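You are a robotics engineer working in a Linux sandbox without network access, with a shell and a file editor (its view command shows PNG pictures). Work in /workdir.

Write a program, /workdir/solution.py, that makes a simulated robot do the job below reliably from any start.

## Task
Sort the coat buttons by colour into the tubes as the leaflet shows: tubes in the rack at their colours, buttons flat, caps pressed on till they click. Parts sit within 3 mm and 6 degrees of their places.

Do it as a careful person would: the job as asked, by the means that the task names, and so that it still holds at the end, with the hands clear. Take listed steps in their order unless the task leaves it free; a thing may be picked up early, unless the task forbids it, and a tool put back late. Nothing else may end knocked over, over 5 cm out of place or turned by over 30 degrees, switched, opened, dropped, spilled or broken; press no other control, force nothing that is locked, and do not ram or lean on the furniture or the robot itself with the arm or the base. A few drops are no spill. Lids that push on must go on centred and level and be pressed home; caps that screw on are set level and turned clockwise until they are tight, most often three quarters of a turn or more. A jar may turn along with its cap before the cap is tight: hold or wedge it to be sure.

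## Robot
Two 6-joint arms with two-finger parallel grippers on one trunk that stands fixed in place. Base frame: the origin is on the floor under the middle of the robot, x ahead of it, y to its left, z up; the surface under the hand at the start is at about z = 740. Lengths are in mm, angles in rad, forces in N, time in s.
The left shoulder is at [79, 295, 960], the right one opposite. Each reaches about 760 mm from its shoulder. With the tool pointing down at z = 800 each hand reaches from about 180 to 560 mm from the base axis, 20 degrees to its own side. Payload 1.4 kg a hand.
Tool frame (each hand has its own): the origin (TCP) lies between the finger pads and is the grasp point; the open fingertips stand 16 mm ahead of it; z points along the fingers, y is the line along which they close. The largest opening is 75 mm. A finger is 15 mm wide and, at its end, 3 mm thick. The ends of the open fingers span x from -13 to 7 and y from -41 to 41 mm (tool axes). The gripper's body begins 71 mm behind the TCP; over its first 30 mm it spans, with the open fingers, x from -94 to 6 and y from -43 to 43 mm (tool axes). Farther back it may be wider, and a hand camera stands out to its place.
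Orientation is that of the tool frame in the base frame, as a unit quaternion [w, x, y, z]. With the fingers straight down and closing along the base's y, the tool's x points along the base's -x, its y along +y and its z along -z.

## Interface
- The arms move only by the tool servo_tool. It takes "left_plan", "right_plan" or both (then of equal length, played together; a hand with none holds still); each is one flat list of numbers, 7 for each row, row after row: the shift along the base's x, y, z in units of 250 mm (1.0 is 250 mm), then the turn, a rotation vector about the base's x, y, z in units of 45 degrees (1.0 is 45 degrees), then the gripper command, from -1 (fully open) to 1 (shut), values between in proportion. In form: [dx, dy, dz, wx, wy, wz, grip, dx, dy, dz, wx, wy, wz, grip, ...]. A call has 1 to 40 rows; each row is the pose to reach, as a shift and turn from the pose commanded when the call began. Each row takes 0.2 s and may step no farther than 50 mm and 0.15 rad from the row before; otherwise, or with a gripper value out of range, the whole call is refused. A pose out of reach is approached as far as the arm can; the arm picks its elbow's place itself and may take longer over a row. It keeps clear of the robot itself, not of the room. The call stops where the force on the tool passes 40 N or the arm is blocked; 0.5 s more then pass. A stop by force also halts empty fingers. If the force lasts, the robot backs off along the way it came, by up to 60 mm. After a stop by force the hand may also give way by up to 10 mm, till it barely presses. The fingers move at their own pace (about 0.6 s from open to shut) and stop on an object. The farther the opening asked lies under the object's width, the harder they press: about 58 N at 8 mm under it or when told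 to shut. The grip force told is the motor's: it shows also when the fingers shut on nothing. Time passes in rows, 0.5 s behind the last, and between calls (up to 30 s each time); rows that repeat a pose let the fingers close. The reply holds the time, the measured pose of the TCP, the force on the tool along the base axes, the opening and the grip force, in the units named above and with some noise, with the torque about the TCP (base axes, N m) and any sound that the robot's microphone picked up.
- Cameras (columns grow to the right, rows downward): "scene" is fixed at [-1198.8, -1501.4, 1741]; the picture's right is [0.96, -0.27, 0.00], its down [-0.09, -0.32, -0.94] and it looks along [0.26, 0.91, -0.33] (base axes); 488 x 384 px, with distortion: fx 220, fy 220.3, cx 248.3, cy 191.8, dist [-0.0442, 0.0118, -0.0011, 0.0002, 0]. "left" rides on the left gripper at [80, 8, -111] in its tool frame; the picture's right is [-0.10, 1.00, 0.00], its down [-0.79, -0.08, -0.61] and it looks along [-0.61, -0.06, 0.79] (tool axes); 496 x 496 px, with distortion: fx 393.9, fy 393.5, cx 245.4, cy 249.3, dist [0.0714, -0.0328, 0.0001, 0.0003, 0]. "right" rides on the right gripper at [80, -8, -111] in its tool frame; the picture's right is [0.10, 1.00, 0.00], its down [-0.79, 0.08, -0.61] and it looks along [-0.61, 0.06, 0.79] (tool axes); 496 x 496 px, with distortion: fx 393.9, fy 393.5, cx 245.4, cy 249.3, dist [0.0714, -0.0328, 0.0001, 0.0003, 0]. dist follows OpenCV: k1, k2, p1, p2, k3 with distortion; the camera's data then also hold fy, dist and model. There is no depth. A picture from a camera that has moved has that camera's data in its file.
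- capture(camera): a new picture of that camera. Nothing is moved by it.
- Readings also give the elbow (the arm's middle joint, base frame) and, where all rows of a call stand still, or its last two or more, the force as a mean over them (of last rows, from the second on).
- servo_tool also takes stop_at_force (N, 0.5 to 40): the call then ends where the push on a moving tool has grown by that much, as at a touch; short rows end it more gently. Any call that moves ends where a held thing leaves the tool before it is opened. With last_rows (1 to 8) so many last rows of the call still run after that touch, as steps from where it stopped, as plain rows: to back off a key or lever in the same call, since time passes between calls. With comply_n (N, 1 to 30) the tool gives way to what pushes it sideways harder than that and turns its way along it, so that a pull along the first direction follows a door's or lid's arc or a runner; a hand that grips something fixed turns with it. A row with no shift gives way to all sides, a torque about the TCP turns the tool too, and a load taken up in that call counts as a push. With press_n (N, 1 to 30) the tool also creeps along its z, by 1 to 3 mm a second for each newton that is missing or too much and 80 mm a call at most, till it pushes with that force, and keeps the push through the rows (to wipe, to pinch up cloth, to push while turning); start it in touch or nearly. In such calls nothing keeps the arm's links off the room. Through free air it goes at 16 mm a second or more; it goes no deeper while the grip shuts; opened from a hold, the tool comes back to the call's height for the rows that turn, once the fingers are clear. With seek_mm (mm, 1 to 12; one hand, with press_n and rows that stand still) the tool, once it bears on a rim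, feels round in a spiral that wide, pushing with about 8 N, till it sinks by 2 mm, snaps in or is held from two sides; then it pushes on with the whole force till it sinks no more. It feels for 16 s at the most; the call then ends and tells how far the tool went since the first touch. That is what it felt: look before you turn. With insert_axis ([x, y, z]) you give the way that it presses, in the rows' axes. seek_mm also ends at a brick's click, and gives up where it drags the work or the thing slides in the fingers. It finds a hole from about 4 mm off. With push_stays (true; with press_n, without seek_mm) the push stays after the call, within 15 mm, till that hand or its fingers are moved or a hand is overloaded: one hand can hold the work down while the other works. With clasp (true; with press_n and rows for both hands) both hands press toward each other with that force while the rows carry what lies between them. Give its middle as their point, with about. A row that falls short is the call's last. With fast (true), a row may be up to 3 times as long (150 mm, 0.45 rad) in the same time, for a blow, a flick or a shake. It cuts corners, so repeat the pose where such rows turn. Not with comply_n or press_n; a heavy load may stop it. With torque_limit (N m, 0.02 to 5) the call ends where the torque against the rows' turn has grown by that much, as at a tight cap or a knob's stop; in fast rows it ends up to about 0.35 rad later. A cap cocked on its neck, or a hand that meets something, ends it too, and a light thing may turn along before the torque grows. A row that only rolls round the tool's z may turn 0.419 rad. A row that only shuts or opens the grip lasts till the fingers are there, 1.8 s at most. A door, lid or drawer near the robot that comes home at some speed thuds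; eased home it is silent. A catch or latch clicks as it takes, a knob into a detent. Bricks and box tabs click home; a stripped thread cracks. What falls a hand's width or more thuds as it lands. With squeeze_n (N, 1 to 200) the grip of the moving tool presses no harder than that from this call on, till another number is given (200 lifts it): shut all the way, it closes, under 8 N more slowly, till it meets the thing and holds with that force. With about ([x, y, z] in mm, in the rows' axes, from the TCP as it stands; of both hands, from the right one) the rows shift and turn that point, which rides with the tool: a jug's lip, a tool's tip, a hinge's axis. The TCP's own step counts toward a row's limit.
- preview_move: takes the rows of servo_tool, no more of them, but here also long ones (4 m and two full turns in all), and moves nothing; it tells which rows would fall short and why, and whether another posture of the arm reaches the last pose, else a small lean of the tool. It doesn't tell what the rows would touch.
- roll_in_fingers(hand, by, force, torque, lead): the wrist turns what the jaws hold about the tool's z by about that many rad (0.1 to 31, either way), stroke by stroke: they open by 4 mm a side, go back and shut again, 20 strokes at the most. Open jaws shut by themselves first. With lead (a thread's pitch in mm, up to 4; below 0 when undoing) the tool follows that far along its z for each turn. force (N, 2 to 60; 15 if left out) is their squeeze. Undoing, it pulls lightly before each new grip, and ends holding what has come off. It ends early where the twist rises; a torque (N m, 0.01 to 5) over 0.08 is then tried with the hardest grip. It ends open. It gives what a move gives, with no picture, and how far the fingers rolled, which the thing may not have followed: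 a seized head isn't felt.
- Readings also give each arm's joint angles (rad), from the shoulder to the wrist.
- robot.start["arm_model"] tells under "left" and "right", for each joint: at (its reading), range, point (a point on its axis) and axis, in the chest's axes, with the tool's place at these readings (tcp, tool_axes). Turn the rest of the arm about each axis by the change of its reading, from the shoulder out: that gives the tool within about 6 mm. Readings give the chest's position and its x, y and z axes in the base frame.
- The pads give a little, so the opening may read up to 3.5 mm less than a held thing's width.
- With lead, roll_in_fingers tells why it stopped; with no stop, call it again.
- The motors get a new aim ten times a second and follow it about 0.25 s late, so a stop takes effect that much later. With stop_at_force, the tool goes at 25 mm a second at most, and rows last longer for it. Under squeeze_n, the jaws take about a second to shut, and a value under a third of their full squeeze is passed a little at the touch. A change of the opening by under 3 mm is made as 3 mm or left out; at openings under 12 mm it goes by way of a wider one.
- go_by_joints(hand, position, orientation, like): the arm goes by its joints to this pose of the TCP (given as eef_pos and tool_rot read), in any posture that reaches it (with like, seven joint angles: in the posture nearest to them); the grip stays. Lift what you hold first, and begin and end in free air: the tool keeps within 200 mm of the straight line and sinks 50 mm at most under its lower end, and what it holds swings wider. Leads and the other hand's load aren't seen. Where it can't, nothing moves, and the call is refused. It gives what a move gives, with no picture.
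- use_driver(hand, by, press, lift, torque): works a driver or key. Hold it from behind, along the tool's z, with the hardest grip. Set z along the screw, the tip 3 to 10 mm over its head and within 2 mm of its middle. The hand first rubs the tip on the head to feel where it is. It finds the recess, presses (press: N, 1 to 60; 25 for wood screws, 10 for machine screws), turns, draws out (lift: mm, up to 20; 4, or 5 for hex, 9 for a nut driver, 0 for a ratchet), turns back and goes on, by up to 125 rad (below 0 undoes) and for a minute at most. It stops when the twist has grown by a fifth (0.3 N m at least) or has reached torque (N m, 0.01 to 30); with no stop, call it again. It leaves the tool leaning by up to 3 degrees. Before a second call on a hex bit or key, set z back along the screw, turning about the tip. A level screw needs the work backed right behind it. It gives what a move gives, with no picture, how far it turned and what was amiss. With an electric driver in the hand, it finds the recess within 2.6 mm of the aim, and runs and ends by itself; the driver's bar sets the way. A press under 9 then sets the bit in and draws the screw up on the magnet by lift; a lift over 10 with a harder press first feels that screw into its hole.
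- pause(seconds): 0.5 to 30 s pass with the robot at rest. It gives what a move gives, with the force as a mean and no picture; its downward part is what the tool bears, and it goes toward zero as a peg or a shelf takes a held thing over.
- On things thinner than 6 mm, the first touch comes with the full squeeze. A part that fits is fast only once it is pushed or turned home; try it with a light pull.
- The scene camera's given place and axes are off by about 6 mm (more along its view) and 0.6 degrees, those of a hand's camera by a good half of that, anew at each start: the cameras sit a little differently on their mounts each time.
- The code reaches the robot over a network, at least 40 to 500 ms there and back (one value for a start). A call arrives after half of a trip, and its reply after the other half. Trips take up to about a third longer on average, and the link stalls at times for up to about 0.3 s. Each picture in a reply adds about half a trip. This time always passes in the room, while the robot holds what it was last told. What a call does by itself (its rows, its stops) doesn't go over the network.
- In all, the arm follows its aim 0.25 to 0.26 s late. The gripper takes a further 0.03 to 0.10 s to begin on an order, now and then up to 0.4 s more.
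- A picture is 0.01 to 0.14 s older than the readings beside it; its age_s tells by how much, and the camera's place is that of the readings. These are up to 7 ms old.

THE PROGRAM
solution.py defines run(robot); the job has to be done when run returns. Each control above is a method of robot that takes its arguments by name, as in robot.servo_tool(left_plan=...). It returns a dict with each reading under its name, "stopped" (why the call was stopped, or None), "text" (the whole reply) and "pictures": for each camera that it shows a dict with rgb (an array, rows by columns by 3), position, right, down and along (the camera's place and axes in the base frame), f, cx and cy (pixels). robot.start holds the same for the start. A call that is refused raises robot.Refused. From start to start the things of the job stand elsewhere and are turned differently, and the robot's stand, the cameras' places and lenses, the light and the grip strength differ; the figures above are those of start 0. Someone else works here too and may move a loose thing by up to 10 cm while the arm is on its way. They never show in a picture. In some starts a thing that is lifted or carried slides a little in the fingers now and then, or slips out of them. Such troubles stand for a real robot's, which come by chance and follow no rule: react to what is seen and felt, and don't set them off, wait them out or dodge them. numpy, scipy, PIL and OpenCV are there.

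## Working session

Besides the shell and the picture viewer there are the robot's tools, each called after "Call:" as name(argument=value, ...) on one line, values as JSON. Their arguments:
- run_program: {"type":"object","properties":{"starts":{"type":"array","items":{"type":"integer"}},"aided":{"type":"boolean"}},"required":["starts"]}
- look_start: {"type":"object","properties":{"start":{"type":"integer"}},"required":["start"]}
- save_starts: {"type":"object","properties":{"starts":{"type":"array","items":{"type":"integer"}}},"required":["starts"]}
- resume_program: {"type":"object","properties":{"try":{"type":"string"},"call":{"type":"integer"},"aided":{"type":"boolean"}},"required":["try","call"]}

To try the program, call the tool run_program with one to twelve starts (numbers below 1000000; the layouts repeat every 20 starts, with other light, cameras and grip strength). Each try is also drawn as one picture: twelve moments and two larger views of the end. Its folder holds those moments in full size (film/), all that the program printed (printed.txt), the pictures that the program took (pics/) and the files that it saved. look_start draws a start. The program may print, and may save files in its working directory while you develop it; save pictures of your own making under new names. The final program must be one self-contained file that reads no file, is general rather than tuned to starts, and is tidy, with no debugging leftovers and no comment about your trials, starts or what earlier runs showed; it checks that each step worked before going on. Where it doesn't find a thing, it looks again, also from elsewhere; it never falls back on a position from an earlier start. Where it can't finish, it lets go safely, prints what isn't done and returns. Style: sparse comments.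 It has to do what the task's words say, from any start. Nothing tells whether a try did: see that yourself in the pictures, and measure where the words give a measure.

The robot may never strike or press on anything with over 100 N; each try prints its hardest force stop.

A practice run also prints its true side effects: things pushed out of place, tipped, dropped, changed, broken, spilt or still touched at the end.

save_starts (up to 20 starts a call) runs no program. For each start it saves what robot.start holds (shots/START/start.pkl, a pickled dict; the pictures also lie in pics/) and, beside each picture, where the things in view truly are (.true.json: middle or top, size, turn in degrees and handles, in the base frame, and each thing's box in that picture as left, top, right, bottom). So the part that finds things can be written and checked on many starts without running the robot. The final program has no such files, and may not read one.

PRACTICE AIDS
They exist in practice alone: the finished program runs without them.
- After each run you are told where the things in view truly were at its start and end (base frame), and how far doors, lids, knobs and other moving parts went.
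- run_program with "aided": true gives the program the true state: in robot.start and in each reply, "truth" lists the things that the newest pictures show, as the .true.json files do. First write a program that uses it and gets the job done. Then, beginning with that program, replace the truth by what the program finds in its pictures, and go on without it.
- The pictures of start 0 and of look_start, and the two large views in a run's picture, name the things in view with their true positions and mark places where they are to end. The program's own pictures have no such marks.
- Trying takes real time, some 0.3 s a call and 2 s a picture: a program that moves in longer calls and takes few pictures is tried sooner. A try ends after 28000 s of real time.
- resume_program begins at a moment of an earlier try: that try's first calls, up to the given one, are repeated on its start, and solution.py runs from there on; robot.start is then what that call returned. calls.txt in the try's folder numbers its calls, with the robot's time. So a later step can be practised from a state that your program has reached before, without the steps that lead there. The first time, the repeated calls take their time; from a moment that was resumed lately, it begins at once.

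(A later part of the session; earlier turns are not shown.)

```bash
cd /workdir && cat src/e_job.py
```

```text
def grip_pose(t, heading, pitch):
    """The pose that has the fingers' ends about the point t, with their low corner at its height."""
    R = attitude(heading, pitch)
    p = t - R @ np.array([1.5 + 3 * np.clip(pitch / 0.35, -1, 1), 0, 16])
    return np.r_[p[:2], t[2] - min(CORNERS @ R[2])], R


class Job:
    # x, y to the hand's own side, z, heading and pitch of the poses from which the table is looked over
    SURVEY = [(250, 300, 985, 0, 0), (310, 250, 1020, 0, 0.15), (300, 350, 1020, 0, 0.13), (410, 300, 1020, 0, 0.2),
              (265, 240, 1000, -0.1, -0.15), (400, 190, 1020, -0.2, 0.2), (490, 260, 950, 0, 0.35),
              (265, 380, 1000, 0.2, -0.15), (420, 390, 1000, 0, 0.2), (490, 370, 950, 0.1, 0.35),
              (290, 110, 1000, -0.6, 0.05), (400, 70, 1000, -0.5, 0.2)]
    SWINGS = [0] + [side * 0.3 * k for k in range(1, 7) for side in (1, -1)]
    BACK, FORWARD = -0.28, 0.74  # pitches between which a lying tube is tipped past its balance
    PITCHES = sorted(np.arange(-8, 23) * 0.04, key=lambda pitch: max(pitch, -2.5 * pitch))

    def __init__(self, robot):
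        self.robot, self.calibration = robot, Calibration()
        self.hands = [Hand(robot, name, self.calibration) for name in ("left", "right")]
        self.loose = []
        self.in_rack = {}  # colour: how many buttons its tube holds
        self.capped, self.clicked = set(), set()
        self.failures = Counter()
        self.doubts = []

    # The rack

    def hole(self, colour, rack=None):
        t, R = rack or self.calibration.rack()
        return t + R @ HOLES[colour] - UP * HOLE_DEPTH

    def load_hulls(self, hand, view):
        p, R = view.tool
        return [hand.held.kind.hull(p + R @ hand.held.t, R @ hand.held.R)] if hand.held else []

    def see_rack(self, hand, view, widely=False, covered=()):
        """Find the rack in this view and learn from it; gives its pose as this view has it, or None."""
        t, R, H = self.calibration.predict(hand, view)
        hidden = self.load_hulls(hand, view)
        if widely:
            score, guess, yaw = search_rack(view)
            if score < 0.3:
                return None
            free = view.without(hidden, 5)
            fit = fit_rack_widely(view, guess, yaw, free)
        else:
            hidden += [CAP.hull(self.hole(c, (t, R)) + UP * z, R) for c in (*self.in_rack, *covered) for z in (12, 25)]
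            prior = H @ self.calibration.P @ H.T + spread(1.5, 1.5, 1, 0.006, 0.006, 0.008)
            free = view.without(hidden, 3)
            fit = Fit(view, rack_model, t, R, prior, start=10, free=free)
            if fit.share_outside_glare < 0.8:
                nudged = Fit(view, rack_model, t, R, prior + spread(8, 8, 3, 0.02, 0.02, 0.08), 14, free)
                if nudged.share_outside_glare > max(0.75, fit.share_outside_glare + 0.1) and nudged.share > fit.share:
                    fit = nudged
                    self.calibration.loosen_rack()
                    dbg('print', text='  rack nudged')  #dbg
        dbg('rack', count=fit.count, share=fit.share, dt=fit.t - t, dr=np.degrees(rotvec(fit.R @ R.T)))  #dbg
        clear = fit.count >= 40 and fit.share > (0.42 if widely else 0.3) and fit.share_outside_glare > 0.65
        if not (clear and labels_agree(view, fit.t, fit.R, free)):
            return None
        if widely and not (self.calibration.has_rack() and norm(fit.t - t) < 45 and not hand.calibrated):
            self.calibration.forget_rack(fit.t, yaw_of(fit.R))
        self.calibration.update(hand, view, fit)
        p, Q = view.p, view.R
        hand.place_view(view)
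        return view.p + view.R @ Q.T @ (fit.t - p), view.R @ Q.T @ fit.R

    def view_from(self, hand, target, distance, pitch, swing=0.0):
        for more in np.arange(0, 0.7, 0.06):
            p, R = hand.viewpoint(target, distance, pitch + more, swing)
            if hand.posture(p, R) is not None:
                self.travel(hand, p, R)
                return hand.look()
        return None

    def look_over(self, hand, x, y, z, heading, pitch):
        """A view from high up; y and the heading count toward the hand's own side."""
        p, R = np.array([x, hand.side * y, z], float), attitude(hand.side * heading, pitch)
        for _ in range(12):
            if hand.posture(p, R, elbow=0.3) is not None:
                break
            p = p - rot(UP * hand.bearing(p)) @ [6, 0, 6]
        self.travel(hand, p, R)
        view = hand.look()
        view.free = view.without(self.load_hulls(hand, view), 5)
        if not hand.calibrated:
            hand.tints.append(table_white(view))
            hand.white = np.median(hand.tints, 0)
            view.balance(hand.white)
        return view

    def find_rack(self, hand):
        for x, y, swing in ((335, 85, 0), (270, 130, 0.7), (400, 110, -0.7), (300, 0, 0)):
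            view = self.look_over(hand, x, y, 1025, -0.66, 0.19)
            score, t, _ = search_rack(view)
            if score < 0.25 and self.calibration.has_rack():
                view = self.view_from(hand, self.calibration.rack()[0], 300, 0, swing)
            elif score < 0.5 or not hand.calibrated:
                view = score > 0.2 and self.view_from(hand, t, 300, 0, swing)
            if view and (self.see_rack(hand, view, widely=True) or hand.calibrated and self.see_rack(hand, view)):
                return
        raise Trouble("the rack is not to be seen")

    def calibrate(self, hand):
        for pose in self.SURVEY:
            if not hand.mount_shift.any():
                hand.find_fingertips(self.look_over(hand, *pose))
        self.find_rack(hand)
        for distance, pitch, swing in ((250, 0.5, 0), (240, 0.15, 0.7), (240, 0.15, -0.7), (190, 0.3, 0)):
            view = self.view_from(hand, self.calibration.rack()[0], distance, pitch, swing)
            if view and not self.see_rack(hand, view):
                self.find_rack(hand)
        hand.calibrated = True

    # Moving about

    def lowest(self, hand, p, R):
        """Height of the lowest point of the hand and its load in this pose."""
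        return p[2] + min(*CORNERS @ R[2], hand.focus() @ R[2])

    def raised(self, hand, p, R):
        """The pose lifted to the carrying height, and drawn in where the arm is too short for that."""
        p = p + UP * max(0, CARRY_Z - self.lowest(hand, p, R))
        for _ in range(10):
            if hand.solve(p, R, hand.guess(p)) is not None:
                break
            p = p - rot(UP * hand.bearing(p)) @ [4, 0, 0]
        return p, R

    def check(self, hand, stopped):
        if hand.held and hand.width < 0.72 * hand.span:
            hand.send([hand.aim] * 3)
            part, hand.span = hand.held, hand.width
            dbg('slip', hand=hand)  #dbg
            if part.kind is BUTTON and hand.width > BUTTON.height / 2.5:
                part.t = hand.gripped - 16 * part.R[:, 2]
                raise Trouble(f"the {part} has turned on its edge in the fingers")
            hand.held = None
            if part.kind is not BUTTON:  # the fingers may have caught it by its rim where it landed
                hand.release(2 * part.kind.radius + 12)
            raise Trouble(f"the {part} slipped out of the fingers")
        if stopped:
            raise Trouble(f"the {hand.name} arm was stopped: {stopped}")

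    def go(self, hand, p, R):
        self.check(hand, hand.move(p, R))

    def step(self, hand, p, R, stride=8.0):
        self.check(hand, hand.step(p, R, stride))

    def lift(self, hand):
        p, R = hand.forward(hand.q_goal)[:2]
        if self.lowest(hand, p, R) < CARRY_Z - 8:
            p, R = self.raised(hand, p, R)
            stopped = hand.move(p, R)
            if stopped == "out of reach":
                stopped = hand.move(p - rot(UP * hand.bearing(p)) @ [30, 0, 0], R)
            self.check(hand, stopped)
        if hand.aim_age > 120:
            hand.renew_aim()

    def make_way_for(self, hand):
        other = self.hands[1 - hand.index]
        if not other.parked:
            self.park(other)

    def travel(self, hand, p, R):
        """Go to a pose, crossing the table high enough to clear all that stands on it."""
        self.make_way_for(hand)
        hand.parked = False
        self.lift(hand)
        self.go(hand, *self.raised(hand, p, R))
        if self.lowest(hand, p, R) < CARRY_Z - 1:
            self.step(hand, p, R, stride=20.0)

    def park(self, hand):
        self.lift(hand)
        self.go(hand, np.array([200.0, hand.side * 450, 985]), attitude(hand.side * 0.8, 0))
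        hand.parked = True

    def come_down(self, hand, p, R, within, height):
        """Near a pose from above, staying the higher the farther off it the hand is; tells whether it got there."""
        path = []  #dbg
        for _ in range(16):
            miss = hand.miss(p, R)
            path.append((norm(miss[:2]), miss[2], hand.bearing_down()))  #dbg
            if (norm(miss[:2]) < within and abs(miss[2]) < height) or hand.touch() > 4.5:
                break
            above = max(0.45 * (miss[2] - 4), min(norm(miss[:2]) - 2 * within, 8), 0)
            self.step(hand, p + UP * above, R)
        dbg('path', name='down', path=path)  #dbg
        miss = hand.miss(p, R)
        return norm(miss[:2]) < 1.5 * within and abs(miss[2]) < 1.6 * height

    def come_to_rest(self, hand, p, R, within, height):
        """Come down to a pose, and anew if the joints creep off it afterwards."""
        for _ in range(3):
            if not self.come_down(hand, p, R, within, height):
                return False
            before = hand.miss(p, R)  #dbg
            self.check(hand, hand.send([hand.aim] * 3))
            dbg('print', text=f'  rest {before @ rot(UP * heading_of(R))} {hand.miss(p, R) @ rot(UP * heading_of(R))}')  #dbg
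            if abs(hand.miss(p, R)[2]) < 1.4 * height:
                return True
        return self.come_down(hand, p, R, within, height)

    def sink(self, hand, p, R, depth, within, newtons):
        """Step down the upright line through p, to this depth or until the hand bears on something."""
        heights = []
        path = []  #dbg
        for _ in range(30):
            miss = hand.miss(p, R)
            off, height = norm(miss[:2]), miss[2]
            heights.append(height)
            path.append((*(miss @ rot(UP * heading_of(R))), hand.bearing_down()))  #dbg
            stalled = len(heights) > 2 and heights[-3] - height < 0.9
            if height < -depth or (height < 0 and off > within + 2) or (stalled and hand.touch() > newtons):
                break
            centred = height < 0 or off < within + 0.25 * height
            self.step(hand, p + UP * (height - 2 if centred else max(height, 2.5)), R)
            if hand.miss(p, R)[2] < height - 1.5:
                hand.drags.append(hand.bearing_down())
        dbg('path', name='sink', path=path)  #dbg
        return hand.miss(p, R)

    # Loose parts

    def to_do(self, kind):
        if kind is BUTTON:
            return sum(BUTTON_COUNT.values()) - sum(self.in_rack.values())
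        return len(COLOURS) - len(self.in_rack if kind is TUBE else self.capped)

    def over_rack(self, t, margin):
        origin, R = self.calibration.rack()
        return (np.abs((t - origin) @ R)[:2] < np.array(RACK_HALF) + margin).all()

    def in_reach(self, t):
        return any(norm((t - hand.chain.shoulder)[:2]) < 630 for hand in self.hands)

    def note_sighting(self, part):
        known = next((old for old in self.loose if old.kind is part.kind and old.may_be(part.colour)
                      and norm((old.t - part.t)[:2]) < 14), None)
        if known is None:
            self.loose.append(part)
            return
        known.sightings += part.sightings
        known.t = known.t + (part.t - known.t) * part.sightings / known.sightings
        if part.colour == "yellow":
            known.colour = "yellow"

    def survey(self, hand, kinds, wanted):
        """Look over one side of the table, until all that is left to do has been seen from two viewpoints."""
        for x, y, z, heading, pitch in self.SURVEY:
            seen = [part for part in self.loose if part.sightings > 1]
            counts = Counter(part.kind for part in seen)
            if any(map(wanted, seen)) and all(counts[kind] >= self.to_do(kind) for kind in kinds):
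                break
            view = self.look_over(hand, x, y, z, heading, pitch)
            middle = view.p + rot(UP * hand.side * heading) @ [220, 0, 0]
            for kind in kinds:
                for part in find_parts(view, kind, middle, 230, [TRAY_Z]):
                    if self.in_reach(part.t) and not self.over_rack(part.t, 5):
                        self.note_sighting(part)
        dbg('print', text='loose ' + ', '.join(f'{p.colour[:2]}{p.kind.name[0]}{p.sightings} {p.t[0]:.0f} {p.t[1]:.0f}' for p in self.loose if p.kind in kinds))  #dbg

    def survey_rack(self, kind):
        """Look for parts that have fallen on to the rack, or into an empty hole."""
        bases = [RACK_Z, RACK_Z - HOLE_DEPTH] if kind is TUBE else [RACK_Z]
        for colour in COLOURS:
            for attempt in (1, 2):
                view, rack = self.inspect(self.easiest(self.hole(colour))[0], colour, attempt)
                for part in find_parts(view, kind, self.hole(colour), 58, bases) if rack else []:
                    apart = all(norm((part.t - self.hole(c))[:2]) > kind.radius + 15 for c in self.in_rack)
                    dbg('print', text=f'  stray {part} {part.t} {apart}')  #dbg
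                    if apart and self.over_rack(part.t, 0):
                        self.note_sighting(part)

    def candidates(self, kind, colour):
        """Loose parts that may be the one wanted, the likeliest first; the table is looked over when none is left."""
        def wanted(part):
            return part.kind is kind and part.may_be(colour)

        def listed(sightings):
            while True:
                parts = [part for part in self.loose if wanted(part) and part.sightings >= sightings]
                if not parts:
                    return
                yield min(parts, key=lambda part: (part.sightings < 2, part.colour != colour))

        yield from listed(2)
        kinds = (BUTTON,) if kind is BUTTON else (TUBE, CAP)
        for part in self.loose:
            part.sightings *= part.kind not in kinds
        for hand in self.hands[::1 if kind is BUTTON else -1]:
            self.survey(hand, kinds, wanted)
            yield from listed(1)
        self.survey_rack(kind)
        yield from listed(1)

    def free_spot(self, legs, height=0, elbow=None):
        """A bare place on the table that these hands reach with these pitches, or None."""
        hand = legs[0][0]
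        for x, y, heading in ((290, 60, -0.5), (350, 120, -0.5), (270, 160, -0.6), (380, 20, -0.5)):
            view = self.look_over(hand, x, y, 1010, heading, 0.1)
            spots = [t for t, room in plain_table(view, np.array([400.0, 0]))
< truncated lines 309-662 >
...eld.R)))
        part.sure, part.sightings = True, 2
        self.loose.insert(0, part)
        return part

    # A tube that has fallen over

    def fallen_tubes(self, colour):
        for hand in self.hands[::-1]:
            for x, y, z, heading, pitch in self.SURVEY:
                view = self.look_over(hand, x, y, z, heading, pitch)
                upright = [part.t for part in self.loose if part.kind is TUBE and part.sightings > 1]
                for tube in find_fallen_tubes(view, colour, view.p + rot(UP * hand.side * heading) @ [220, 0, 0], 230):
                    if not self.over_rack(tube.t, 5) and all(norm((tube.t - t)[:2]) > 20 for t in upright):
                        yield tube

    def plan_fallen(self, tube):
        """A grip across the tube: with the fingers leaning back and its mouth ahead if it can be, else any."""
        middle = tube.t + UP * FALLEN.grip_height
        for pitch, turn in [(self.BACK, 0)] + [(pitch, turn) for pitch in self.PITCHES for turn in (0, np.pi)]:
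            for hand in self.nearest_first(middle):
                swing = wrap(yaw_of(tube.R) + turn - hand.bearing(middle))
                heading = self.heading_to(hand, middle, pitch, elbow=0.5, swings=[swing]) if abs(swing) < 2 else None
                if heading is not None:
                    return hand, heading, pitch
        return None

    def stand_up(self, tube):
        """Tip a fallen tube on to its foot by swinging the fingers forward; if need be, move and turn it first."""
        self.loose = [part for part in self.loose if part.kind is not FALLEN] + [tube]
        for _ in range(5):
            plan = tube in self.loose and self.plan_fallen(tube)
            if not plan:
                break
            hand, heading, pitch = plan
            spot = self.free_spot([(hand, self.BACK), (hand, self.FORWARD)], height=15, elbow=0.5)
            spot = tube.t if spot is None else spot
            dbg('print', text=f'stand up {tube.t} yaw {np.degrees(yaw_of(tube.R)):.0f} spot {spot}')  #dbg
            if not self.take(tube, tube.colour, *plan):
                continue
            self.lift(hand)
            turn = np.pi * (np.cos(yaw_of(tube.R) - heading) < 0)
            hand.held.R = hand.held.R @ rot(UP * turn)
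            heading = self.heading_to(hand, spot + UP * 15, self.FORWARD, elbow=0.35)
            if not turn and pitch <= self.BACK and heading is not None:
                hand.held.t = hand.held.t - hand.held.R[:, 0] * TUBE.height / 2
                self.set_down(hand, spot, attitude(heading, self.FORWARD))
                return True
            ways = self.approaches(hand, spot + UP * FALLEN.grip_height, self.BACK, elbow=0.55)
            swings = [wrap(way[0] + turn - hand.bearing(spot)) for way in ways]
            tube = self.put_down(hand, spot, [swing for swing in swings if abs(swing) < 1.9] + self.SWINGS[::-1])
        return False

    # The steps

    def inspect(self, hand, colour, attempt):
        """A view of a tube's place and the rack's pose in it: from where the hand is, then from elsewhere."""
        if attempt:
            view = self.view_from(hand, self.hole(colour) + UP * 20, 190, 0.4, swing=0.5 * (-1) ** attempt)
        else:
            view = hand.look()
        rack = view and self.see_rack(hand, view, covered=[colour])
        if view and not rack:
            self.find_rack(hand)
        return view, rack

    def is_seated(self, hand, colour, attempts):
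        """Whether a tube stands upright in this hole; one that leans there is pulled upright first."""
        for attempt in attempts:
            view, rack = self.inspect(hand, colour, attempt)
            if rack:
                dbg('print', text=f'  check share {self.see_tube(hand, view, colour, rack).share:.2f}')  #dbg
                dbg('truth', near=self.hole(colour))  #dbg
                if self.see_tube(hand, view, colour, rack).share > 0.58:
                    return True
                tube = fit_leaning_tube(view, self.hole(colour, rack))
                offset = tube.t - self.hole(colour, rack) + (tube.R[:, 2] - UP) * TUBE.height
                dbg('print', text=f'  lean {np.degrees(np.arccos(tube.R[2, 2])):.0f} share {tube.share:.2f} offset {offset}')  #dbg
                if tube.share > 0.55 and attempt != attempts[-1]:
                    self.stir(hand, colour, 5.5, offset)
        return False

    def put_tube(self, colour):
        again = (self.put_tube, colour) in self.failures  # a tube that was lost may have fallen into its hole
        if not (again and self.is_seated(self.easiest(self.hole(colour))[0], colour, range(1, 5))):
            hand = self.pick(TUBE, colour, self.hole(colour))
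            self.fit_in(hand, colour, depth=8, least=5, within=2.0)
            self.let_go(hand)
            if not self.is_seated(hand, colour, range(3)):
                raise Trouble(f"the {colour} tube does not stand in its hole")
        self.in_rack[colour] = 0

    def has_landed(self, hand, colour, attempts):
        """Whether one more button lies flat in a tube, by the height at which holes show; None if that is unclear."""
        before = self.in_rack[colour]
        for attempt in attempts:
            view, rack = self.inspect(hand, colour, attempt)
            if rack:
                floor = self.see_tube(hand, view, colour, rack).t + UP * TUBE_FLOOR
                old = find_holes(view, floor + UP * BUTTON.height * (before - 1))[0] if before else 0
                new = find_holes(view, floor + UP * BUTTON.height * before)[0]
                dbg('print', text=f'  count {before + 1} {np.array([old, new]) * 100} attempt {attempt}')  #dbg
                dbg('truth', near=self.hole(colour))  #dbg
                if new > max(0.09, old * (1.2 if attempt else 0.7)):
                    return True
                if attempt and old > max(0.12, 1.5 * new):
                    return False
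        return None

    def stir(self, hand, colour, reach, offset=np.zeros(3)):
        """Put the shut fingertips into a tube's mouth, which may be off its place, and move them round that place.

        That rights a leaning tube, and makes a button that stands on its edge fall flat.
        """
        top, middle = self.hole(colour) + UP * TUBE.height, np.array([-2.5, 0, 5.5])
        R = self.attitude_near(hand, top - UP * 10, 0.3, elbow=0.55)
        self.travel(hand, top + UP * 35 - R @ middle, R)
        _, rack = self.inspect(hand, colour, 0)
        if not rack:
            return
        p = self.hole(colour, rack) + UP * TUBE.height - R @ middle
        hand.jaws(0, rows=5, squeeze_n=20)
        self.come_down(hand, p + offset + UP * (14 + 0.5 * norm(offset)), R, within=1.5, height=2.5)
        miss = self.sink(hand, p + offset, R, depth=0, within=1.5, newtons=1.5)
        for ahead, aside in ((0, 0), (0, 1.4), (1, 0), (0, -1.4), (-1, 0), (0, 0)):
            shift = rot(UP * heading_of(R)) @ [reach * ahead, reach * aside, max(0, miss[2] - 1)]
            for _ in range(3):
                if norm(hand.miss(p + shift, R)) > 1.2:
                    self.step(hand, p + shift, R)
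            dbg('print', text=f'  stir {hand.miss(p, R) @ rot(UP * heading_of(R))} touch {hand.touch():.1f}')  #dbg
        hand.relax()
        self.lift(hand)
        hand.jaws(40)

    def put_button(self, colour):
        hand = self.pick(BUTTON, colour, self.hole(colour) + UP * TUBE.height)
        fitted = self.attempt(self.fit_in, hand, colour, depth=4, least=-1.5, within=1.7)
        over_tube = norm((hand.pose()[0] - self.hole(colour))[:2]) < 30
        if fitted:
            self.let_go(hand)
        landed = not hand.held and self.has_landed(hand, colour, range(0 if fitted else 1, 4))
        for reach in (4.0, 5.0, 5.5):
            if landed is None and over_tube:
                self.attempt(self.stir, hand, colour, reach)
                landed = self.has_landed(hand, colour, range(1, 4))
        if landed is None and fitted:
            self.doubts.append(f"a {colour} button was not seen lying flat in its tube")
        elif not landed:
            raise Trouble(f"the {colour} button is not in its tube")
        self.in_rack[colour] += 1

    def see_cap(self, hand, colour, attempt):
        """The middle of the foot of a cap that sits level on this tube, or None; a cocked one counts as loose."""
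        view, rack = self.inspect(hand, colour, attempt)
        if not rack:
            return None
        seat = self.hole(colour, rack) + UP * CAP_SEAT
        fit = Fit(view, CAP.edges, seat, np.eye(3), spread(1.5, 1.5, 1.5, 0.06, 0.06, 0.001), start=5, faint=0.55)
        dbg('print', text=f'  cap {fit.x[:3]} tilt {np.degrees(fit.x[3:5])} share {fit.share:.2f}')  #dbg
        if fit.share > 0.5 and norm(fit.x[:3]) < 2.8 and norm(fit.x[3:5]) < 0.07:
            return fit.t
        fit = fit_cocked_cap(view, seat + 3 * UP)
        dbg('print', text=f'  cocked share {fit.share:.2f} lean {np.degrees(np.arccos(fit.R[2, 2])):.0f} {fit.t - seat}')  #dbg
        if fit.share > 0.55:
            self.note_sighting(Part(CAP, colour, fit.t, sightings=2))
        return None

    def put_cap(self, colour):
        attempts = (1, 2) if (self.put_cap, colour) in self.failures else ()  # a lost cap may have landed there
        if all(self.see_cap(self.easiest(self.hole(colour))[0], colour, attempt) is None for attempt in attempts):
            hand = self.pick(CAP, colour, self.hole(colour) + UP * CAP_SEAT)
            hand.heard = ""
            self.fit_in(hand, colour, depth=6, least=3.5, within=4.0)
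            self.let_go(hand)
            if "snap" in hand.heard:
                self.clicked.add(colour)
        self.capped.add(colour)

    def press_approach(self, top):
        for pitch in np.arange(0.16, 0.9, 0.04):
            for hand in self.nearest_first(top):
                for heading, high, low in self.approaches(hand, top, pitch, elbow=0.55, below=0):
                    self.make_way_for(hand)
                    push = rot(UP * heading) @ [min(0.3, 1.5 * (pitch - 0.16)), 0, -1]
                    if hand.can_follow([high, low, low + hand.yielding(low, 30 * push)]):
                        return hand, attitude(heading, pitch), push
        raise Trouble("a cap is out of reach")

    def press_cap(self, colour):
        hand, R, push = self.press_approach(self.hole(colour) + UP * (CAP_SEAT + CAP.height))
        dbg('print', text=f'press {colour} {hand.name} pitch {np.degrees(pitch_of(R)):.0f}')  #dbg
        hand.set_jaws(60)
        self.travel(hand, self.hole(colour) + UP * (TUBE.height + 35) - R @ TIP, R)
        foot = self.see_cap(hand, colour, 0)
        if foot is None:
            self.capped.remove(colour)
            raise Trouble(f"the {colour} cap is not seen level on its tube")
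        p = foot + UP * CAP.height - R @ TIP
        hand.jaws(0, rows=5, squeeze_n=20)
        self.come_down(hand, p + UP * 6, R, within=2.0, height=3.0)
        miss = self.sink(hand, p, R, depth=5, within=2.0, newtons=2.0)
        if abs(miss[2]) > 5 or norm(miss[:2]) > 4:
            hand.relax()
            raise Trouble(f"the {colour} cap was not felt at its place")
        q, start, hand.heard = hand.q, hand.pose()[0], ""
        for newtons in range(8, min(38, 31 + 2 * self.failures[self.press_cap, colour]), 2):
            stopped = hand.drive([q + hand.yielding(q, newtons * push)], stride=10.0)
            ahead, aside, _ = (hand.pose()[0] - start) @ rot(UP * heading_of(R))
            dbg('print', text=f'    {newtons} {ahead:.1f} {aside:.1f} {_:.1f} F {hand.force @ rot(UP * heading_of(R))}')  #dbg
            if stopped or "snap" in hand.heard or not -9 < ahead < 3.5 or abs(aside) > 3.5:
                break
        hand.q_goal = q
        hand.drive([q], stride=15.0)
        self.lift(hand)
        if "snap" not in hand.heard:
            raise Trouble(f"the {colour} cap did not click")
        self.clicked.add(colour)

    def open_steps(self, patience):
        """What is still to do, in the leaflet's order; a step is listed once the steps it needs are done."""
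        tubes = [(self.put_tube, c) for c in COLOURS if c not in self.in_rack]
        buttons = [(self.put_button, c) for c in COLOURS if self.in_rack.get(c, 9) < BUTTON_COUNT[c]]
        caps = [(self.press_cap if c in self.capped else self.put_cap, c) for c in COLOURS
                if self.in_rack.get(c, 0) >= BUTTON_COUNT[c] and c not in self.clicked]
        return [step for step in tubes + buttons + caps if self.failures[step] < patience]

    def put_aside(self, hand):
        spot = self.free_spot([(hand, max(0, self.level_pitch(hand)))])
        self.put_down(hand, hand.source if spot is None else spot)

    def lower_in_place(self, hand):
        hand.relax()
        p, R = hand.pose()
        self.sink(hand, p, R, depth=60, within=8.0, newtons=2.0)
        self.sink(hand, hand.pose()[0], R, depth=60, within=8.0, newtons=2.0)

    def empty_hands(self):
        """Put what is held on a bare spot, else back where it was taken, else on whatever is below it."""
        for hand in self.hands:
            for way, *arguments in ((self.put_aside,), (self.put_down, hand.source), (self.lower_in_place,)):
                if hand.held:
                    self.attempt(way, hand, *arguments)
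            if hand.held:
                self.let_go(hand)

    def attempt(self, step, *arguments, **options):
        """Tells whether the step went through."""
        try:
            step(*arguments, **options)
            return True
        except (Trouble, self.robot.Refused) as trouble:
            print(f"Trouble: {trouble}")
            return False

    def prepare(self):
        for hand in self.hands:
            if not hand.calibrated:
                self.calibrate(hand)

    def take_step(self, step, colour):
        self.empty_hands()
        step(colour)

    def withdraw(self):
        self.travel(self.hands[0], np.array([300.0, 130, 1000]), attitude(-0.6, 0.15))

    def report(self):
        missing = [f"the {c} tube is not in the rack" for c in COLOURS if c not in self.in_rack]
        missing += [f"the {c} tube has {self.in_rack.get(c, 0)} of its {n} buttons" for c, n in BUTTON_COUNT.items()
                    if self.in_rack.get(c, 0) != n]
        missing += [f"the {c} cap has not clicked" for c in COLOURS if c not in self.clicked]
        print("Not done: " + "; ".join(missing + self.doubts) if missing or self.doubts else "Done.")

    def run(self):
        ready = any(self.attempt(self.prepare) for _ in range(3))
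        for patience in (5, 7):
            while ready and self.open_steps(patience):
                step = self.open_steps(patience)[0]
                self.failures[step] = 0 if self.attempt(self.take_step, *step) else self.failures[step] + 1
        self.attempt(self.empty_hands)
        self.attempt(self.withdraw)
        self.report()


def run(robot):
    Job(robot).run()
```

```bash
cd /workdir && sed -n 305,665p src/e_job.py
```

```text
        hand = legs[0][0]
        for x, y, heading in ((290, 60, -0.5), (350, 120, -0.5), (270, 160, -0.6), (380, 20, -0.5)):
            view = self.look_over(hand, x, y, 1010, heading, 0.1)
            spots = [t for t, room in plain_table(view, np.array([400.0, 0]))
                     if room > 38 and t[0] > 255 and not self.over_rack(t, 45)]
            dbg('spots', spots=spots)  #dbg
            spots.sort(key=lambda t: max(norm(t - h.chain.shoulder) for h, _ in legs))
            for t in spots[::len(spots) // 25 + 1]:
                if all(any(self.approaches(h, t + UP * height, pitch, elbow)) for h, pitch in legs):
                    return t
        return None

    # Taking a part

    def camera_clears(self, hand, p, R, t):
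        """Whether the camera stays above the rack and the loose parts, and sees the point t past the stand."""
        eye = p + R @ hand.told_mount[0]
        tops = [part.t[2] + part.kind.height for part in self.loose if norm((part.t - eye)[:2]) < 55]
        in_sight = (t[0] - 22 - eye[0]) * (eye[2] - STAND_Z) > (STAND_X - eye[0]) * (eye[2] - t[2]) or eye[0] > STAND_X
        return in_sight and eye[2] - 35 > max(tops + [RACK_Z + 33 if self.over_rack(eye, 30) else TRAY_Z + 8])

    def fingers_clear(self, p, R, width):
        """Whether the fingers, open so wide, stay off the tubes in the rack."""
        shares = np.linspace(0, 1, 8)[:, None, None, None]
        points = np.vstack([(hull + shares * (hull[:, None] - hull)).reshape(-1, 3) for hull in finger_hulls(width)])
        points = points @ R.T + p
        low = points[points[:, 2] < RACK_Z + 34]
        return all((np.hypot(*(low - self.hole(c))[:, :2].T) > CAP.radius - 1).all() for c in self.in_rack)

    def approaches(self, hand, t, pitch, elbow=None, below=8.0, swings=SWINGS):
        """Headings in which the fingers can come down to the point t, each with its postures high and low."""
        elbow = elbow or 1.05 - 0.7 * max(pitch, 0)
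        for swing in swings:
            heading = hand.bearing(t) + swing
            p, R = grip_pose(t, heading, pitch)
            low = hand.posture(p - UP * below, R, elbow + 0.3 * min(1.5, abs(swing)))
            high = None if low is None else hand.posture(p + UP * (CARRY_Z + 10 - t[2]), R, elbow - 0.25)
            if high is not None and self.camera_clears(hand, p, R, t):
                yield heading, high, low

    def heading_to(self, hand, t, pitch, fits=lambda heading: True, **options):
        for heading, high, low in self.approaches(hand, t, pitch, **options):
            if fits(heading):
                self.make_way_for(hand)
                if hand.can_follow([high, low]):
                    return heading
        return None

    def nearest_first(self, t):
        return sorted(self.hands, key=lambda hand: norm(t - hand.chain.shoulder))

    def easiest(self, t):
        """The hand that reaches the point t with the least lean of the fingers, and that pitch."""
        hands = self.nearest_first(t)
        return next(((hand, pitch) for pitch in self.PITCHES for hand in hands if any(self.approaches(hand, t, pitch))),
                    (hands[0], self.PITCHES[-1]))

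    def plan(self, part, goal):
        """The hand, the heading and the least pitch with which a part can be taken and set down level; or None."""
        def room_for_fingers(heading):
            across = attitude(heading, 0)[:, 1] * (part.kind.radius + 8)
            others = [other for other in self.loose if other.sightings > 1
                      and norm((other.t - part.t)[:2]) > other.kind.radius + part.kind.radius - 6]
            return (all(abs(np.sin(heading - blocked)) > 0.5 for blocked in part.blocked)
                    and all(norm((finger - other.t)[:2]) > other.kind.radius + 8
                            for finger in (part.t + across, part.t - across) for other in others)
                    and self.fingers_clear(*grip_pose(start, heading, pitch), 2 * part.kind.radius + 12))

        start, end = (t + UP * part.kind.grip_height for t in (part.t, goal))
        for pitch in self.PITCHES:
            for hand in self.nearest_first(part.t):
                if all(any(self.approaches(hand, t, pitch)) for t in (start, end)):
                    heading = self.heading_to(hand, start, pitch, room_for_fingers)
                    if heading is not None and self.heading_to(hand, end, pitch) is not None:
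                        return hand, heading, pitch
        return None

    def see_again(self, hand, part):
        """Renew a part's place from a close picture and tell its colour; one that is gone is forgotten."""
        view = hand.look()
        if part.kind is BUTTON:
            t = locate_button(view, part.t, np.eye(3), reach=(20, 20))
            colour = None if t is None else colour_of(view, BUTTON, t) or part.colour
        elif part.kind is FALLEN:
            fit = max((fit_fallen_tube(view, part.t + rolled * part.R[:, 1], yaw_of(part.R) + np.array([0, -0.3, 0.3]))
                       for rolled in (0, -14, 14, -28, 28)), key=lambda fit: fit.count)
            dbg('print', text=f'  fallen share {fit.share:.2f} yaw {np.degrees(yaw_of(fit.R)):.0f}')  #dbg
            t, part.R, colour = fit.t, fit.R, part.colour if fit.share > 0.55 else None
        elif part.base > RACK_Z + 10:
            fit = fit_cocked_cap(view, part.t)
            dbg('print', text=f'  cocked share {fit.share:.2f} lean {np.degrees(np.arccos(fit.R[2, 2])):.0f}')  #dbg
            t, colour = fit.t, part.colour if fit.share > 0.55 else None
        else:
            found = find_parts(view, part.kind, part.t, 22, part.base + np.arange(-9, 10, 3), play=3.0)
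            t, colour = (found[0].t, found[0].colour) if found else (None, None)
        dbg('print', text=f'  see {part} ' + (f'{colour} {t - part.t} z {t[2]:.1f}' if colour else 'GONE'))  #dbg
        if colour:
            part.t = t
        else:
            self.loose.remove(part)
        return colour

    def feel_floor(self, hand, part, p, R):
        """Touch down beside a button, as pictures don't tell its height finely enough; tells whether that worked."""
        for _ in range(3):
            self.come_down(hand, p + UP * 7, R, within=1.8, height=2.0)
            self.sink(hand, p, R, depth=11, within=2.0, newtons=2.0)
            if hand.touch() > 2.0:
                break
        floor, push = self.lowest(hand, *hand.pose()), hand.touch()
        dbg('print', text=f'  floor {floor - part.t[2]:.1f}')  #dbg
        if abs(floor - part.base) > 10:
            return False
        part.t[2] = floor
        seen = self.see_again(hand, part)
        # Under the touch the arm gives a little more than it reads.
        part.t += push * rot(UP * heading_of(R)) @ [1.2 * np.sin(pitch_of(R)), 0, 0.2]
        hand.relax()
        return bool(seen)

    def lies_well(self, hand, button, tolerance):
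        """Whether a gripped button has its widest ring on the pads, and its foot clear of the fingers' ends."""
        p, R = hand.pose()
        t = locate_button(hand.look(), button.t, np.eye(3), reach=(8, 8))
        button.t = button.t if t is None else t
        x, _, z = (button.t + UP * 3.2 - p) @ R - TIP
        clearance = self.lowest(hand, p, R) - button.t[2]
        dbg('print', text=f'  lies x {x:.1f} z {z:.1f} clearance {clearance:.1f}')  #dbg
        return -9 < x < tolerance and z < tolerance and clearance > 1.1 - tolerance

    def grip(self, hand, part, heading, pitch):
        """Shut the fingers on a part, and anew if they hold it poorly; tells whether they have it."""
        kind = part.kind
        for attempt in range(4):
            p, R = grip_pose(part.t + UP * kind.grip_height, heading, pitch)
            if not self.come_to_rest(hand, p, R, within=1.8, height=0.7 if kind is BUTTON else 1.5):
                break
            hand.jaws(0, rows=6, squeeze_n=kind.squeeze)
            dbg('print', text=f'  grip miss {hand.miss(p, R) @ rot(UP * heading)} width {hand.width}')  #dbg
            spans = -6.5 < hand.width - 2 * kind.radius < 1.5
            if spans and (kind is not BUTTON or self.lies_well(hand, part, 0.2 + 0.25 * attempt)):
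                return True
            hand.jaws(2 * kind.radius + 12)
            if not spans:
                break
        return False

    def take(self, part, colour, hand, heading, pitch):
        """Grip a part, if a close look shows it there and of this colour; tells whether it did."""
        def pose(height):
            return grip_pose(part.t + UP * height, heading, pitch)

        kind = part.kind
        dbg('print', text=f'pick {part} {hand.name} pitch {np.degrees(pitch):.0f} swing {heading - hand.bearing(part.t):.1f}')  #dbg
        self.lift(hand)
        hand.set_jaws(2 * kind.radius + 12)
        part.sightings = 0  # should the arm be stopped on its way, the part is not tried again unseen
        self.travel(hand, *pose(max(50, kind.height + 30)))
        part.sightings = 2
        part.colour, part.sure = self.see_again(hand, part), True
        if part.colour != colour or (kind is FALLEN and abs(np.sin(yaw_of(part.R) - heading)) > 0.25):
            return False
        self.come_down(hand, *pose(max(15, kind.height + 7)), within=2.5, height=3.5)
        if not self.see_again(hand, part):
            return False
        height_known = kind is not BUTTON or self.feel_floor(hand, part, *pose(0))
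        if not (height_known and self.grip(hand, part, heading, pitch)):
            hand.relax()
            part.blocked = part.blocked[-1:] + [heading]
            raise Trouble(f"the fingers did not get hold of the {part}")
        self.loose.remove(part)
        p, R = hand.pose()
        hand.gripped, hand.span, hand.source = (part.t - p) @ R * [1, 0, 1], hand.width, part.t
        hand.held = Part(kind, colour, hand.gripped, R.T @ rot(UP * heading))
        return True

    def pick(self, kind, colour, goal):
        """Take a part. One that would need the fingers to lean far is handed on by way of the table."""
        for part in self.candidates(kind, colour):
            plan = self.plan(part, goal)
            pitch = plan[2] if plan else np.inf
            legs = pitch > 0.5 and [self.easiest(t + UP * kind.grip_height) for t in (part.t, goal)]
            if legs and pitch > 0.1 + max(least for _, least in legs):
                spot = self.free_spot(legs)
                relay = spot is not None and self.plan(part, spot)
                dbg('print', text=f'relay {np.degrees(pitch):.0f} {spot}')  #dbg
                if relay and relay[2] < pitch - 0.1:
                    if not self.take(part, colour, *relay):
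                        continue
                    part = self.put_down(relay[0], spot)
                    plan = self.plan(part, goal)
            if plan is None:
                dbg('print', text=f'no plan {part} {part.t}')  #dbg
                self.loose.remove(part)
            elif self.take(part, colour, *plan):
                return plan[0]
        if kind is TUBE and any(self.stand_up(tube) for tube in islice(self.fallen_tubes(colour), 3)):
            raise Trouble(f"the {colour} tube had fallen over")
        raise Trouble(f"no loose {colour} {kind.name} is to be seen within reach")

    # Setting a part down

    def see_held_button(self, hand, view):
        """Note how far a button has rolled along the fingers' ends; its height in them is known from the touch."""
        held, (p, R) = hand.held, view.tool
        t = locate_button(view, p + R @ hand.gripped, R @ held.R, reach=(9, 1))
        if t is not None:
            held.t = (t - p) @ R
            colour = colour_of(view, BUTTON, t, R @ held.R)
            if colour and not held.may_be(colour):
                held.colour = colour
                raise Trouble(f"the fingers took a {colour} button that lay under the one wanted")
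        dbg('print', text=f'  held {(held.t - hand.gripped) @ held.R}')  #dbg

    def see_held(self, hand, view):
        """Note where a tube or cap is in the fingers; it may have slid or turned."""
        held, (p, R) = hand.held, view.tool
        axes, pads = np.kron(np.eye(2), R @ held.R), np.array([3.0, 0, 13])

        def fit(slide, turn, sigmas, start):
            turned = rot([0, turn, 0])
            t = p + R @ (pads + turned @ (hand.gripped - pads)) - UP * slide
            return Fit(view, held.kind.edges, t,
                       R @ turned @ held.R, axes @ spread(*sigmas) @ axes.T, start, faint=0.55)

        best = fit(0, 0, (1.2, 0.5, 1.2, 0.01, 0.012, 0.01), 3.5)
        dbg('print', text=f'  held {((best.t - p) @ R - hand.gripped) @ held.R} tilt {np.degrees(best.x[3:] @ R)[1]:.1f} share {best.share:.2f} seen {best.seen:.2f} w {hand.width}')  #dbg
        if best.share < 0.75:
            moved = max((fit(slide, turn, (3, 0.7, 3, 0.03, 0.15, 0.01), 7)
                         for slide in (0, 4) for turn in (0, -0.2, 0.2)), key=lambda f: f.count)
            dbg('print', text=f'  wide {((moved.t - p) @ R - hand.gripped) @ held.R} tilt {np.degrees(rotvec(R.T @ moved.R @ held.R.T))} share {moved.share:.2f} n {best.count} {moved.count}')  #dbg
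            if moved.count > 1.3 * best.count and moved.share > 0.6:
                best, hand.gripped, held.R = moved, (moved.t - p) @ R, R.T @ moved.R
        if best.share > 0.5:
            held.t = (best.t - p) @ R

    def see_tube(self, hand, view, colour, rack):
        prior, free = spread(0.7, 0.7, 0.4, 0.015, 0.015, 0.001), view.without(self.load_hulls(hand, view), 2)
        return Fit(view, seated_tube_edges, self.hole(colour, rack), rack[1], prior, start=2.5, free=free)

    def level_pitch(self, hand):
        up = hand.held.R[:, 2]
        return np.arctan2(-up[0], -up[2])

    def aim(self, hand, colour):
        """Look at the load and its place; gives the middle of the hole's or tube's mouth, or None."""
        view = hand.look()
        rack = self.see_rack(hand, view)
        if rack is None:
            return None
        (self.see_held_button if hand.held.kind is BUTTON else self.see_held)(hand, view)
        mouth = self.hole(colour, rack) + UP * HOLE_DEPTH
        if hand.held.kind is not TUBE:
            fit = self.see_tube(hand, view, colour, rack)
            dbg('print', text=f'  tube {fit.x[:3] @ rot(UP * heading_of(view.tool[1]))} tilt {np.degrees(fit.x[3:5])} share {fit.share:.2f} seen {fit.seen:.2f}') if fit.share < 0.75 or norm(fit.x[:2]) > 1 else None  #dbg
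            mouth = fit.t + fit.R[:, 2] * TUBE.height
        dbg('aim', rel=view.tool[0] + view.tool[1] @ hand.held.t - mouth, heading=heading_of(view.tool[1]), pitch=pitch_of(view.tool[1]), kind=hand.held.kind.name, colour=colour, hole=self.hole(colour), truth=REC.truth)  #dbg
        dbg('print', text=f'  aim off {(view.tool[0] + view.tool[1] @ hand.held.t - mouth) @ rot(UP * heading_of(view.tool[1]))}')  #dbg
        return mouth

    def bring(self, hand, colour):
        """Carry the load to just above its place; gives the mouth's middle and the attitude that has the load level."""
        swings = self.SWINGS
        for _ in range(4):
            top, pitch = self.hole(colour) + UP * TUBE.height, self.level_pitch(hand)
            self.lift(hand)
            heading = self.heading_to(hand, top - UP * 14 * (hand.held.kind is TUBE), pitch, elbow=0.4, swings=swings)
            if heading is None:
                raise Trouble(f"the {hand.held} can't be set down level as it is held")
            R = attitude(heading, pitch)
            self.travel(hand, top + UP * 25 - R @ hand.held.t, R)
            mouth = self.aim(hand, colour)
            if mouth is not None and abs(self.level_pitch(hand) - pitch) < hand.held.kind.tilt:
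                self.come_down(hand, mouth + UP * 8 - R @ hand.held.t, R, within=2.0, height=3.0)
                mouth = self.aim(hand, colour)
            if mouth is None:
                self.find_rack(hand)
                swings = swings[3:] + swings[:3]  # glare differs with the heading
            elif abs(self.level_pitch(hand) - pitch) < hand.held.kind.tilt:
                return mouth, R
        raise Trouble(f"the place for the {hand.held} is not to be seen")

    def centre_button(self, hand, colour):
        """Like aim, but slide a button to the middle of the mouth: one that catches the rim may turn over."""
        for tries_left in (3, 2, 1, 0):
            mouth, (p, R) = self.aim(hand, colour), hand.pose()
            if mouth is None:
                return None
            miss = p + R @ hand.held.t - mouth
            if not (tries_left and -2.4 < miss[2] < 0 and 0.7 < norm(miss[:2]) < 2.2):
                return mouth
            p = p - miss * [1, 1, 0]
            for _ in range(3):
                if norm(hand.miss(p, R)[:2]) > 0.35:
                    self.step(hand, p, R)
                    dbg('print', text=f'    slide {hand.miss(p, R) @ rot(UP * heading_of(R))} touch {hand.touch():.1f}')  #dbg
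            hand.relax()

    def fit_in(self, hand, colour, depth, least, within):
        """Lower the load into or over its place, until a picture shows it at least so deep and so near the middle."""
        mouth = None
        # Leaning fingers that come to rest on a tube's rim slide ahead on it.
        drift = np.clip(5 * (self.level_pitch(hand) - 0.27), 0, 1.2) * (hand.held.kind is BUTTON)
        for attempt in range(7):
            if mouth is None:
                mouth, R = self.bring(hand, colour)
            ahead = rot(UP * heading_of(R))[:, 0]
            self.sink(hand, mouth - drift * ahead - R @ hand.held.t, R, depth, within=0.7, newtons=1.5 + 0.3 * attempt)
            hand.relax()
            mouth = (self.centre_button if hand.held.kind is BUTTON else self.aim)(hand, colour)
            if mouth is None or abs(self.level_pitch(hand) - pitch_of(R)) > hand.held.kind.tilt:
                mouth = None
                continue
            p = mouth - R @ hand.held.t
            miss = hand.miss(p, R)
            if -miss[2] > least and norm(miss[:2]) < np.clip(0.9 - 0.55 * miss[2], 0.9, within) + 0.1 * attempt:
                return
            dbg('print', text='  NOT IN')  #dbg
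            drift = np.clip(drift + 0.3 * np.clip(miss @ ahead, -2, 2), -1.2, 2)
            for _ in range(4):
                if hand.miss(p, R)[2] < 3:
                    self.step(hand, p + miss * [1, 1, 0] + UP * 5, R)
        raise Trouble(f"the {hand.held} does not go into its place")

    def let_go(self, hand):
        """Open the fingers and draw them up."""
        part, hand.held = hand.held, None
        hand.jaws(2 * part.kind.radius + 12)
        self.lift(hand)

    def set_down(self, hand, spot, R):
        """Lower the load on to the table in this attitude and let go; gives where its foot came to be."""
        p = spot - R @ hand.held.t
        self.travel(hand, p + UP * 35, R)
        self.come_down(hand, p + UP * 10, R, within=4.0, height=4.0)
        miss = self.sink(hand, p, R, depth=12, within=5.0, newtons=2.0)
        hand.relax()
        if hand.span < 2 * BUTTON.height:  # a button held on its edge would stay so: push it over
            hand.jaws(20)
            self.step(hand, hand.pose()[0] + 20 * R[:, 1] - 2 * UP, R)
            miss += 17 * R[:, 1]
        self.let_go(hand)
        return spot + miss * [1, 1, 0]

    def attitude_near(self, hand, t, pitch, **options):
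        """An attitude in which the fingers can come down to the point t, with about this pitch."""
        self.lift(hand)
        for other in sorted([pitch] + self.PITCHES, key=lambda other: abs(other - pitch)):
            heading = self.heading_to(hand, t, other, **options)
            if heading is not None:
                return attitude(heading, other)
        raise Trouble(f"a place is out of the {hand.name} hand's reach")

    def put_down(self, hand, spot, swings=SWINGS):
        """Stand the load on the table, as level as the arm allows; gives it as a loose part."""
        held, pitch = hand.held, self.level_pitch(hand)
        R = self.attitude_near(hand, spot + UP * held.kind.grip_height, pitch, elbow=0.35, swings=swings)
        part = Part(held.kind, held.colour, self.set_down(hand, spot, R), rot(UP * yaw_of(R @ held.R)))
        part.sure, part.sightings = True, 2
        self.loose.insert(0, part)
        return part
```

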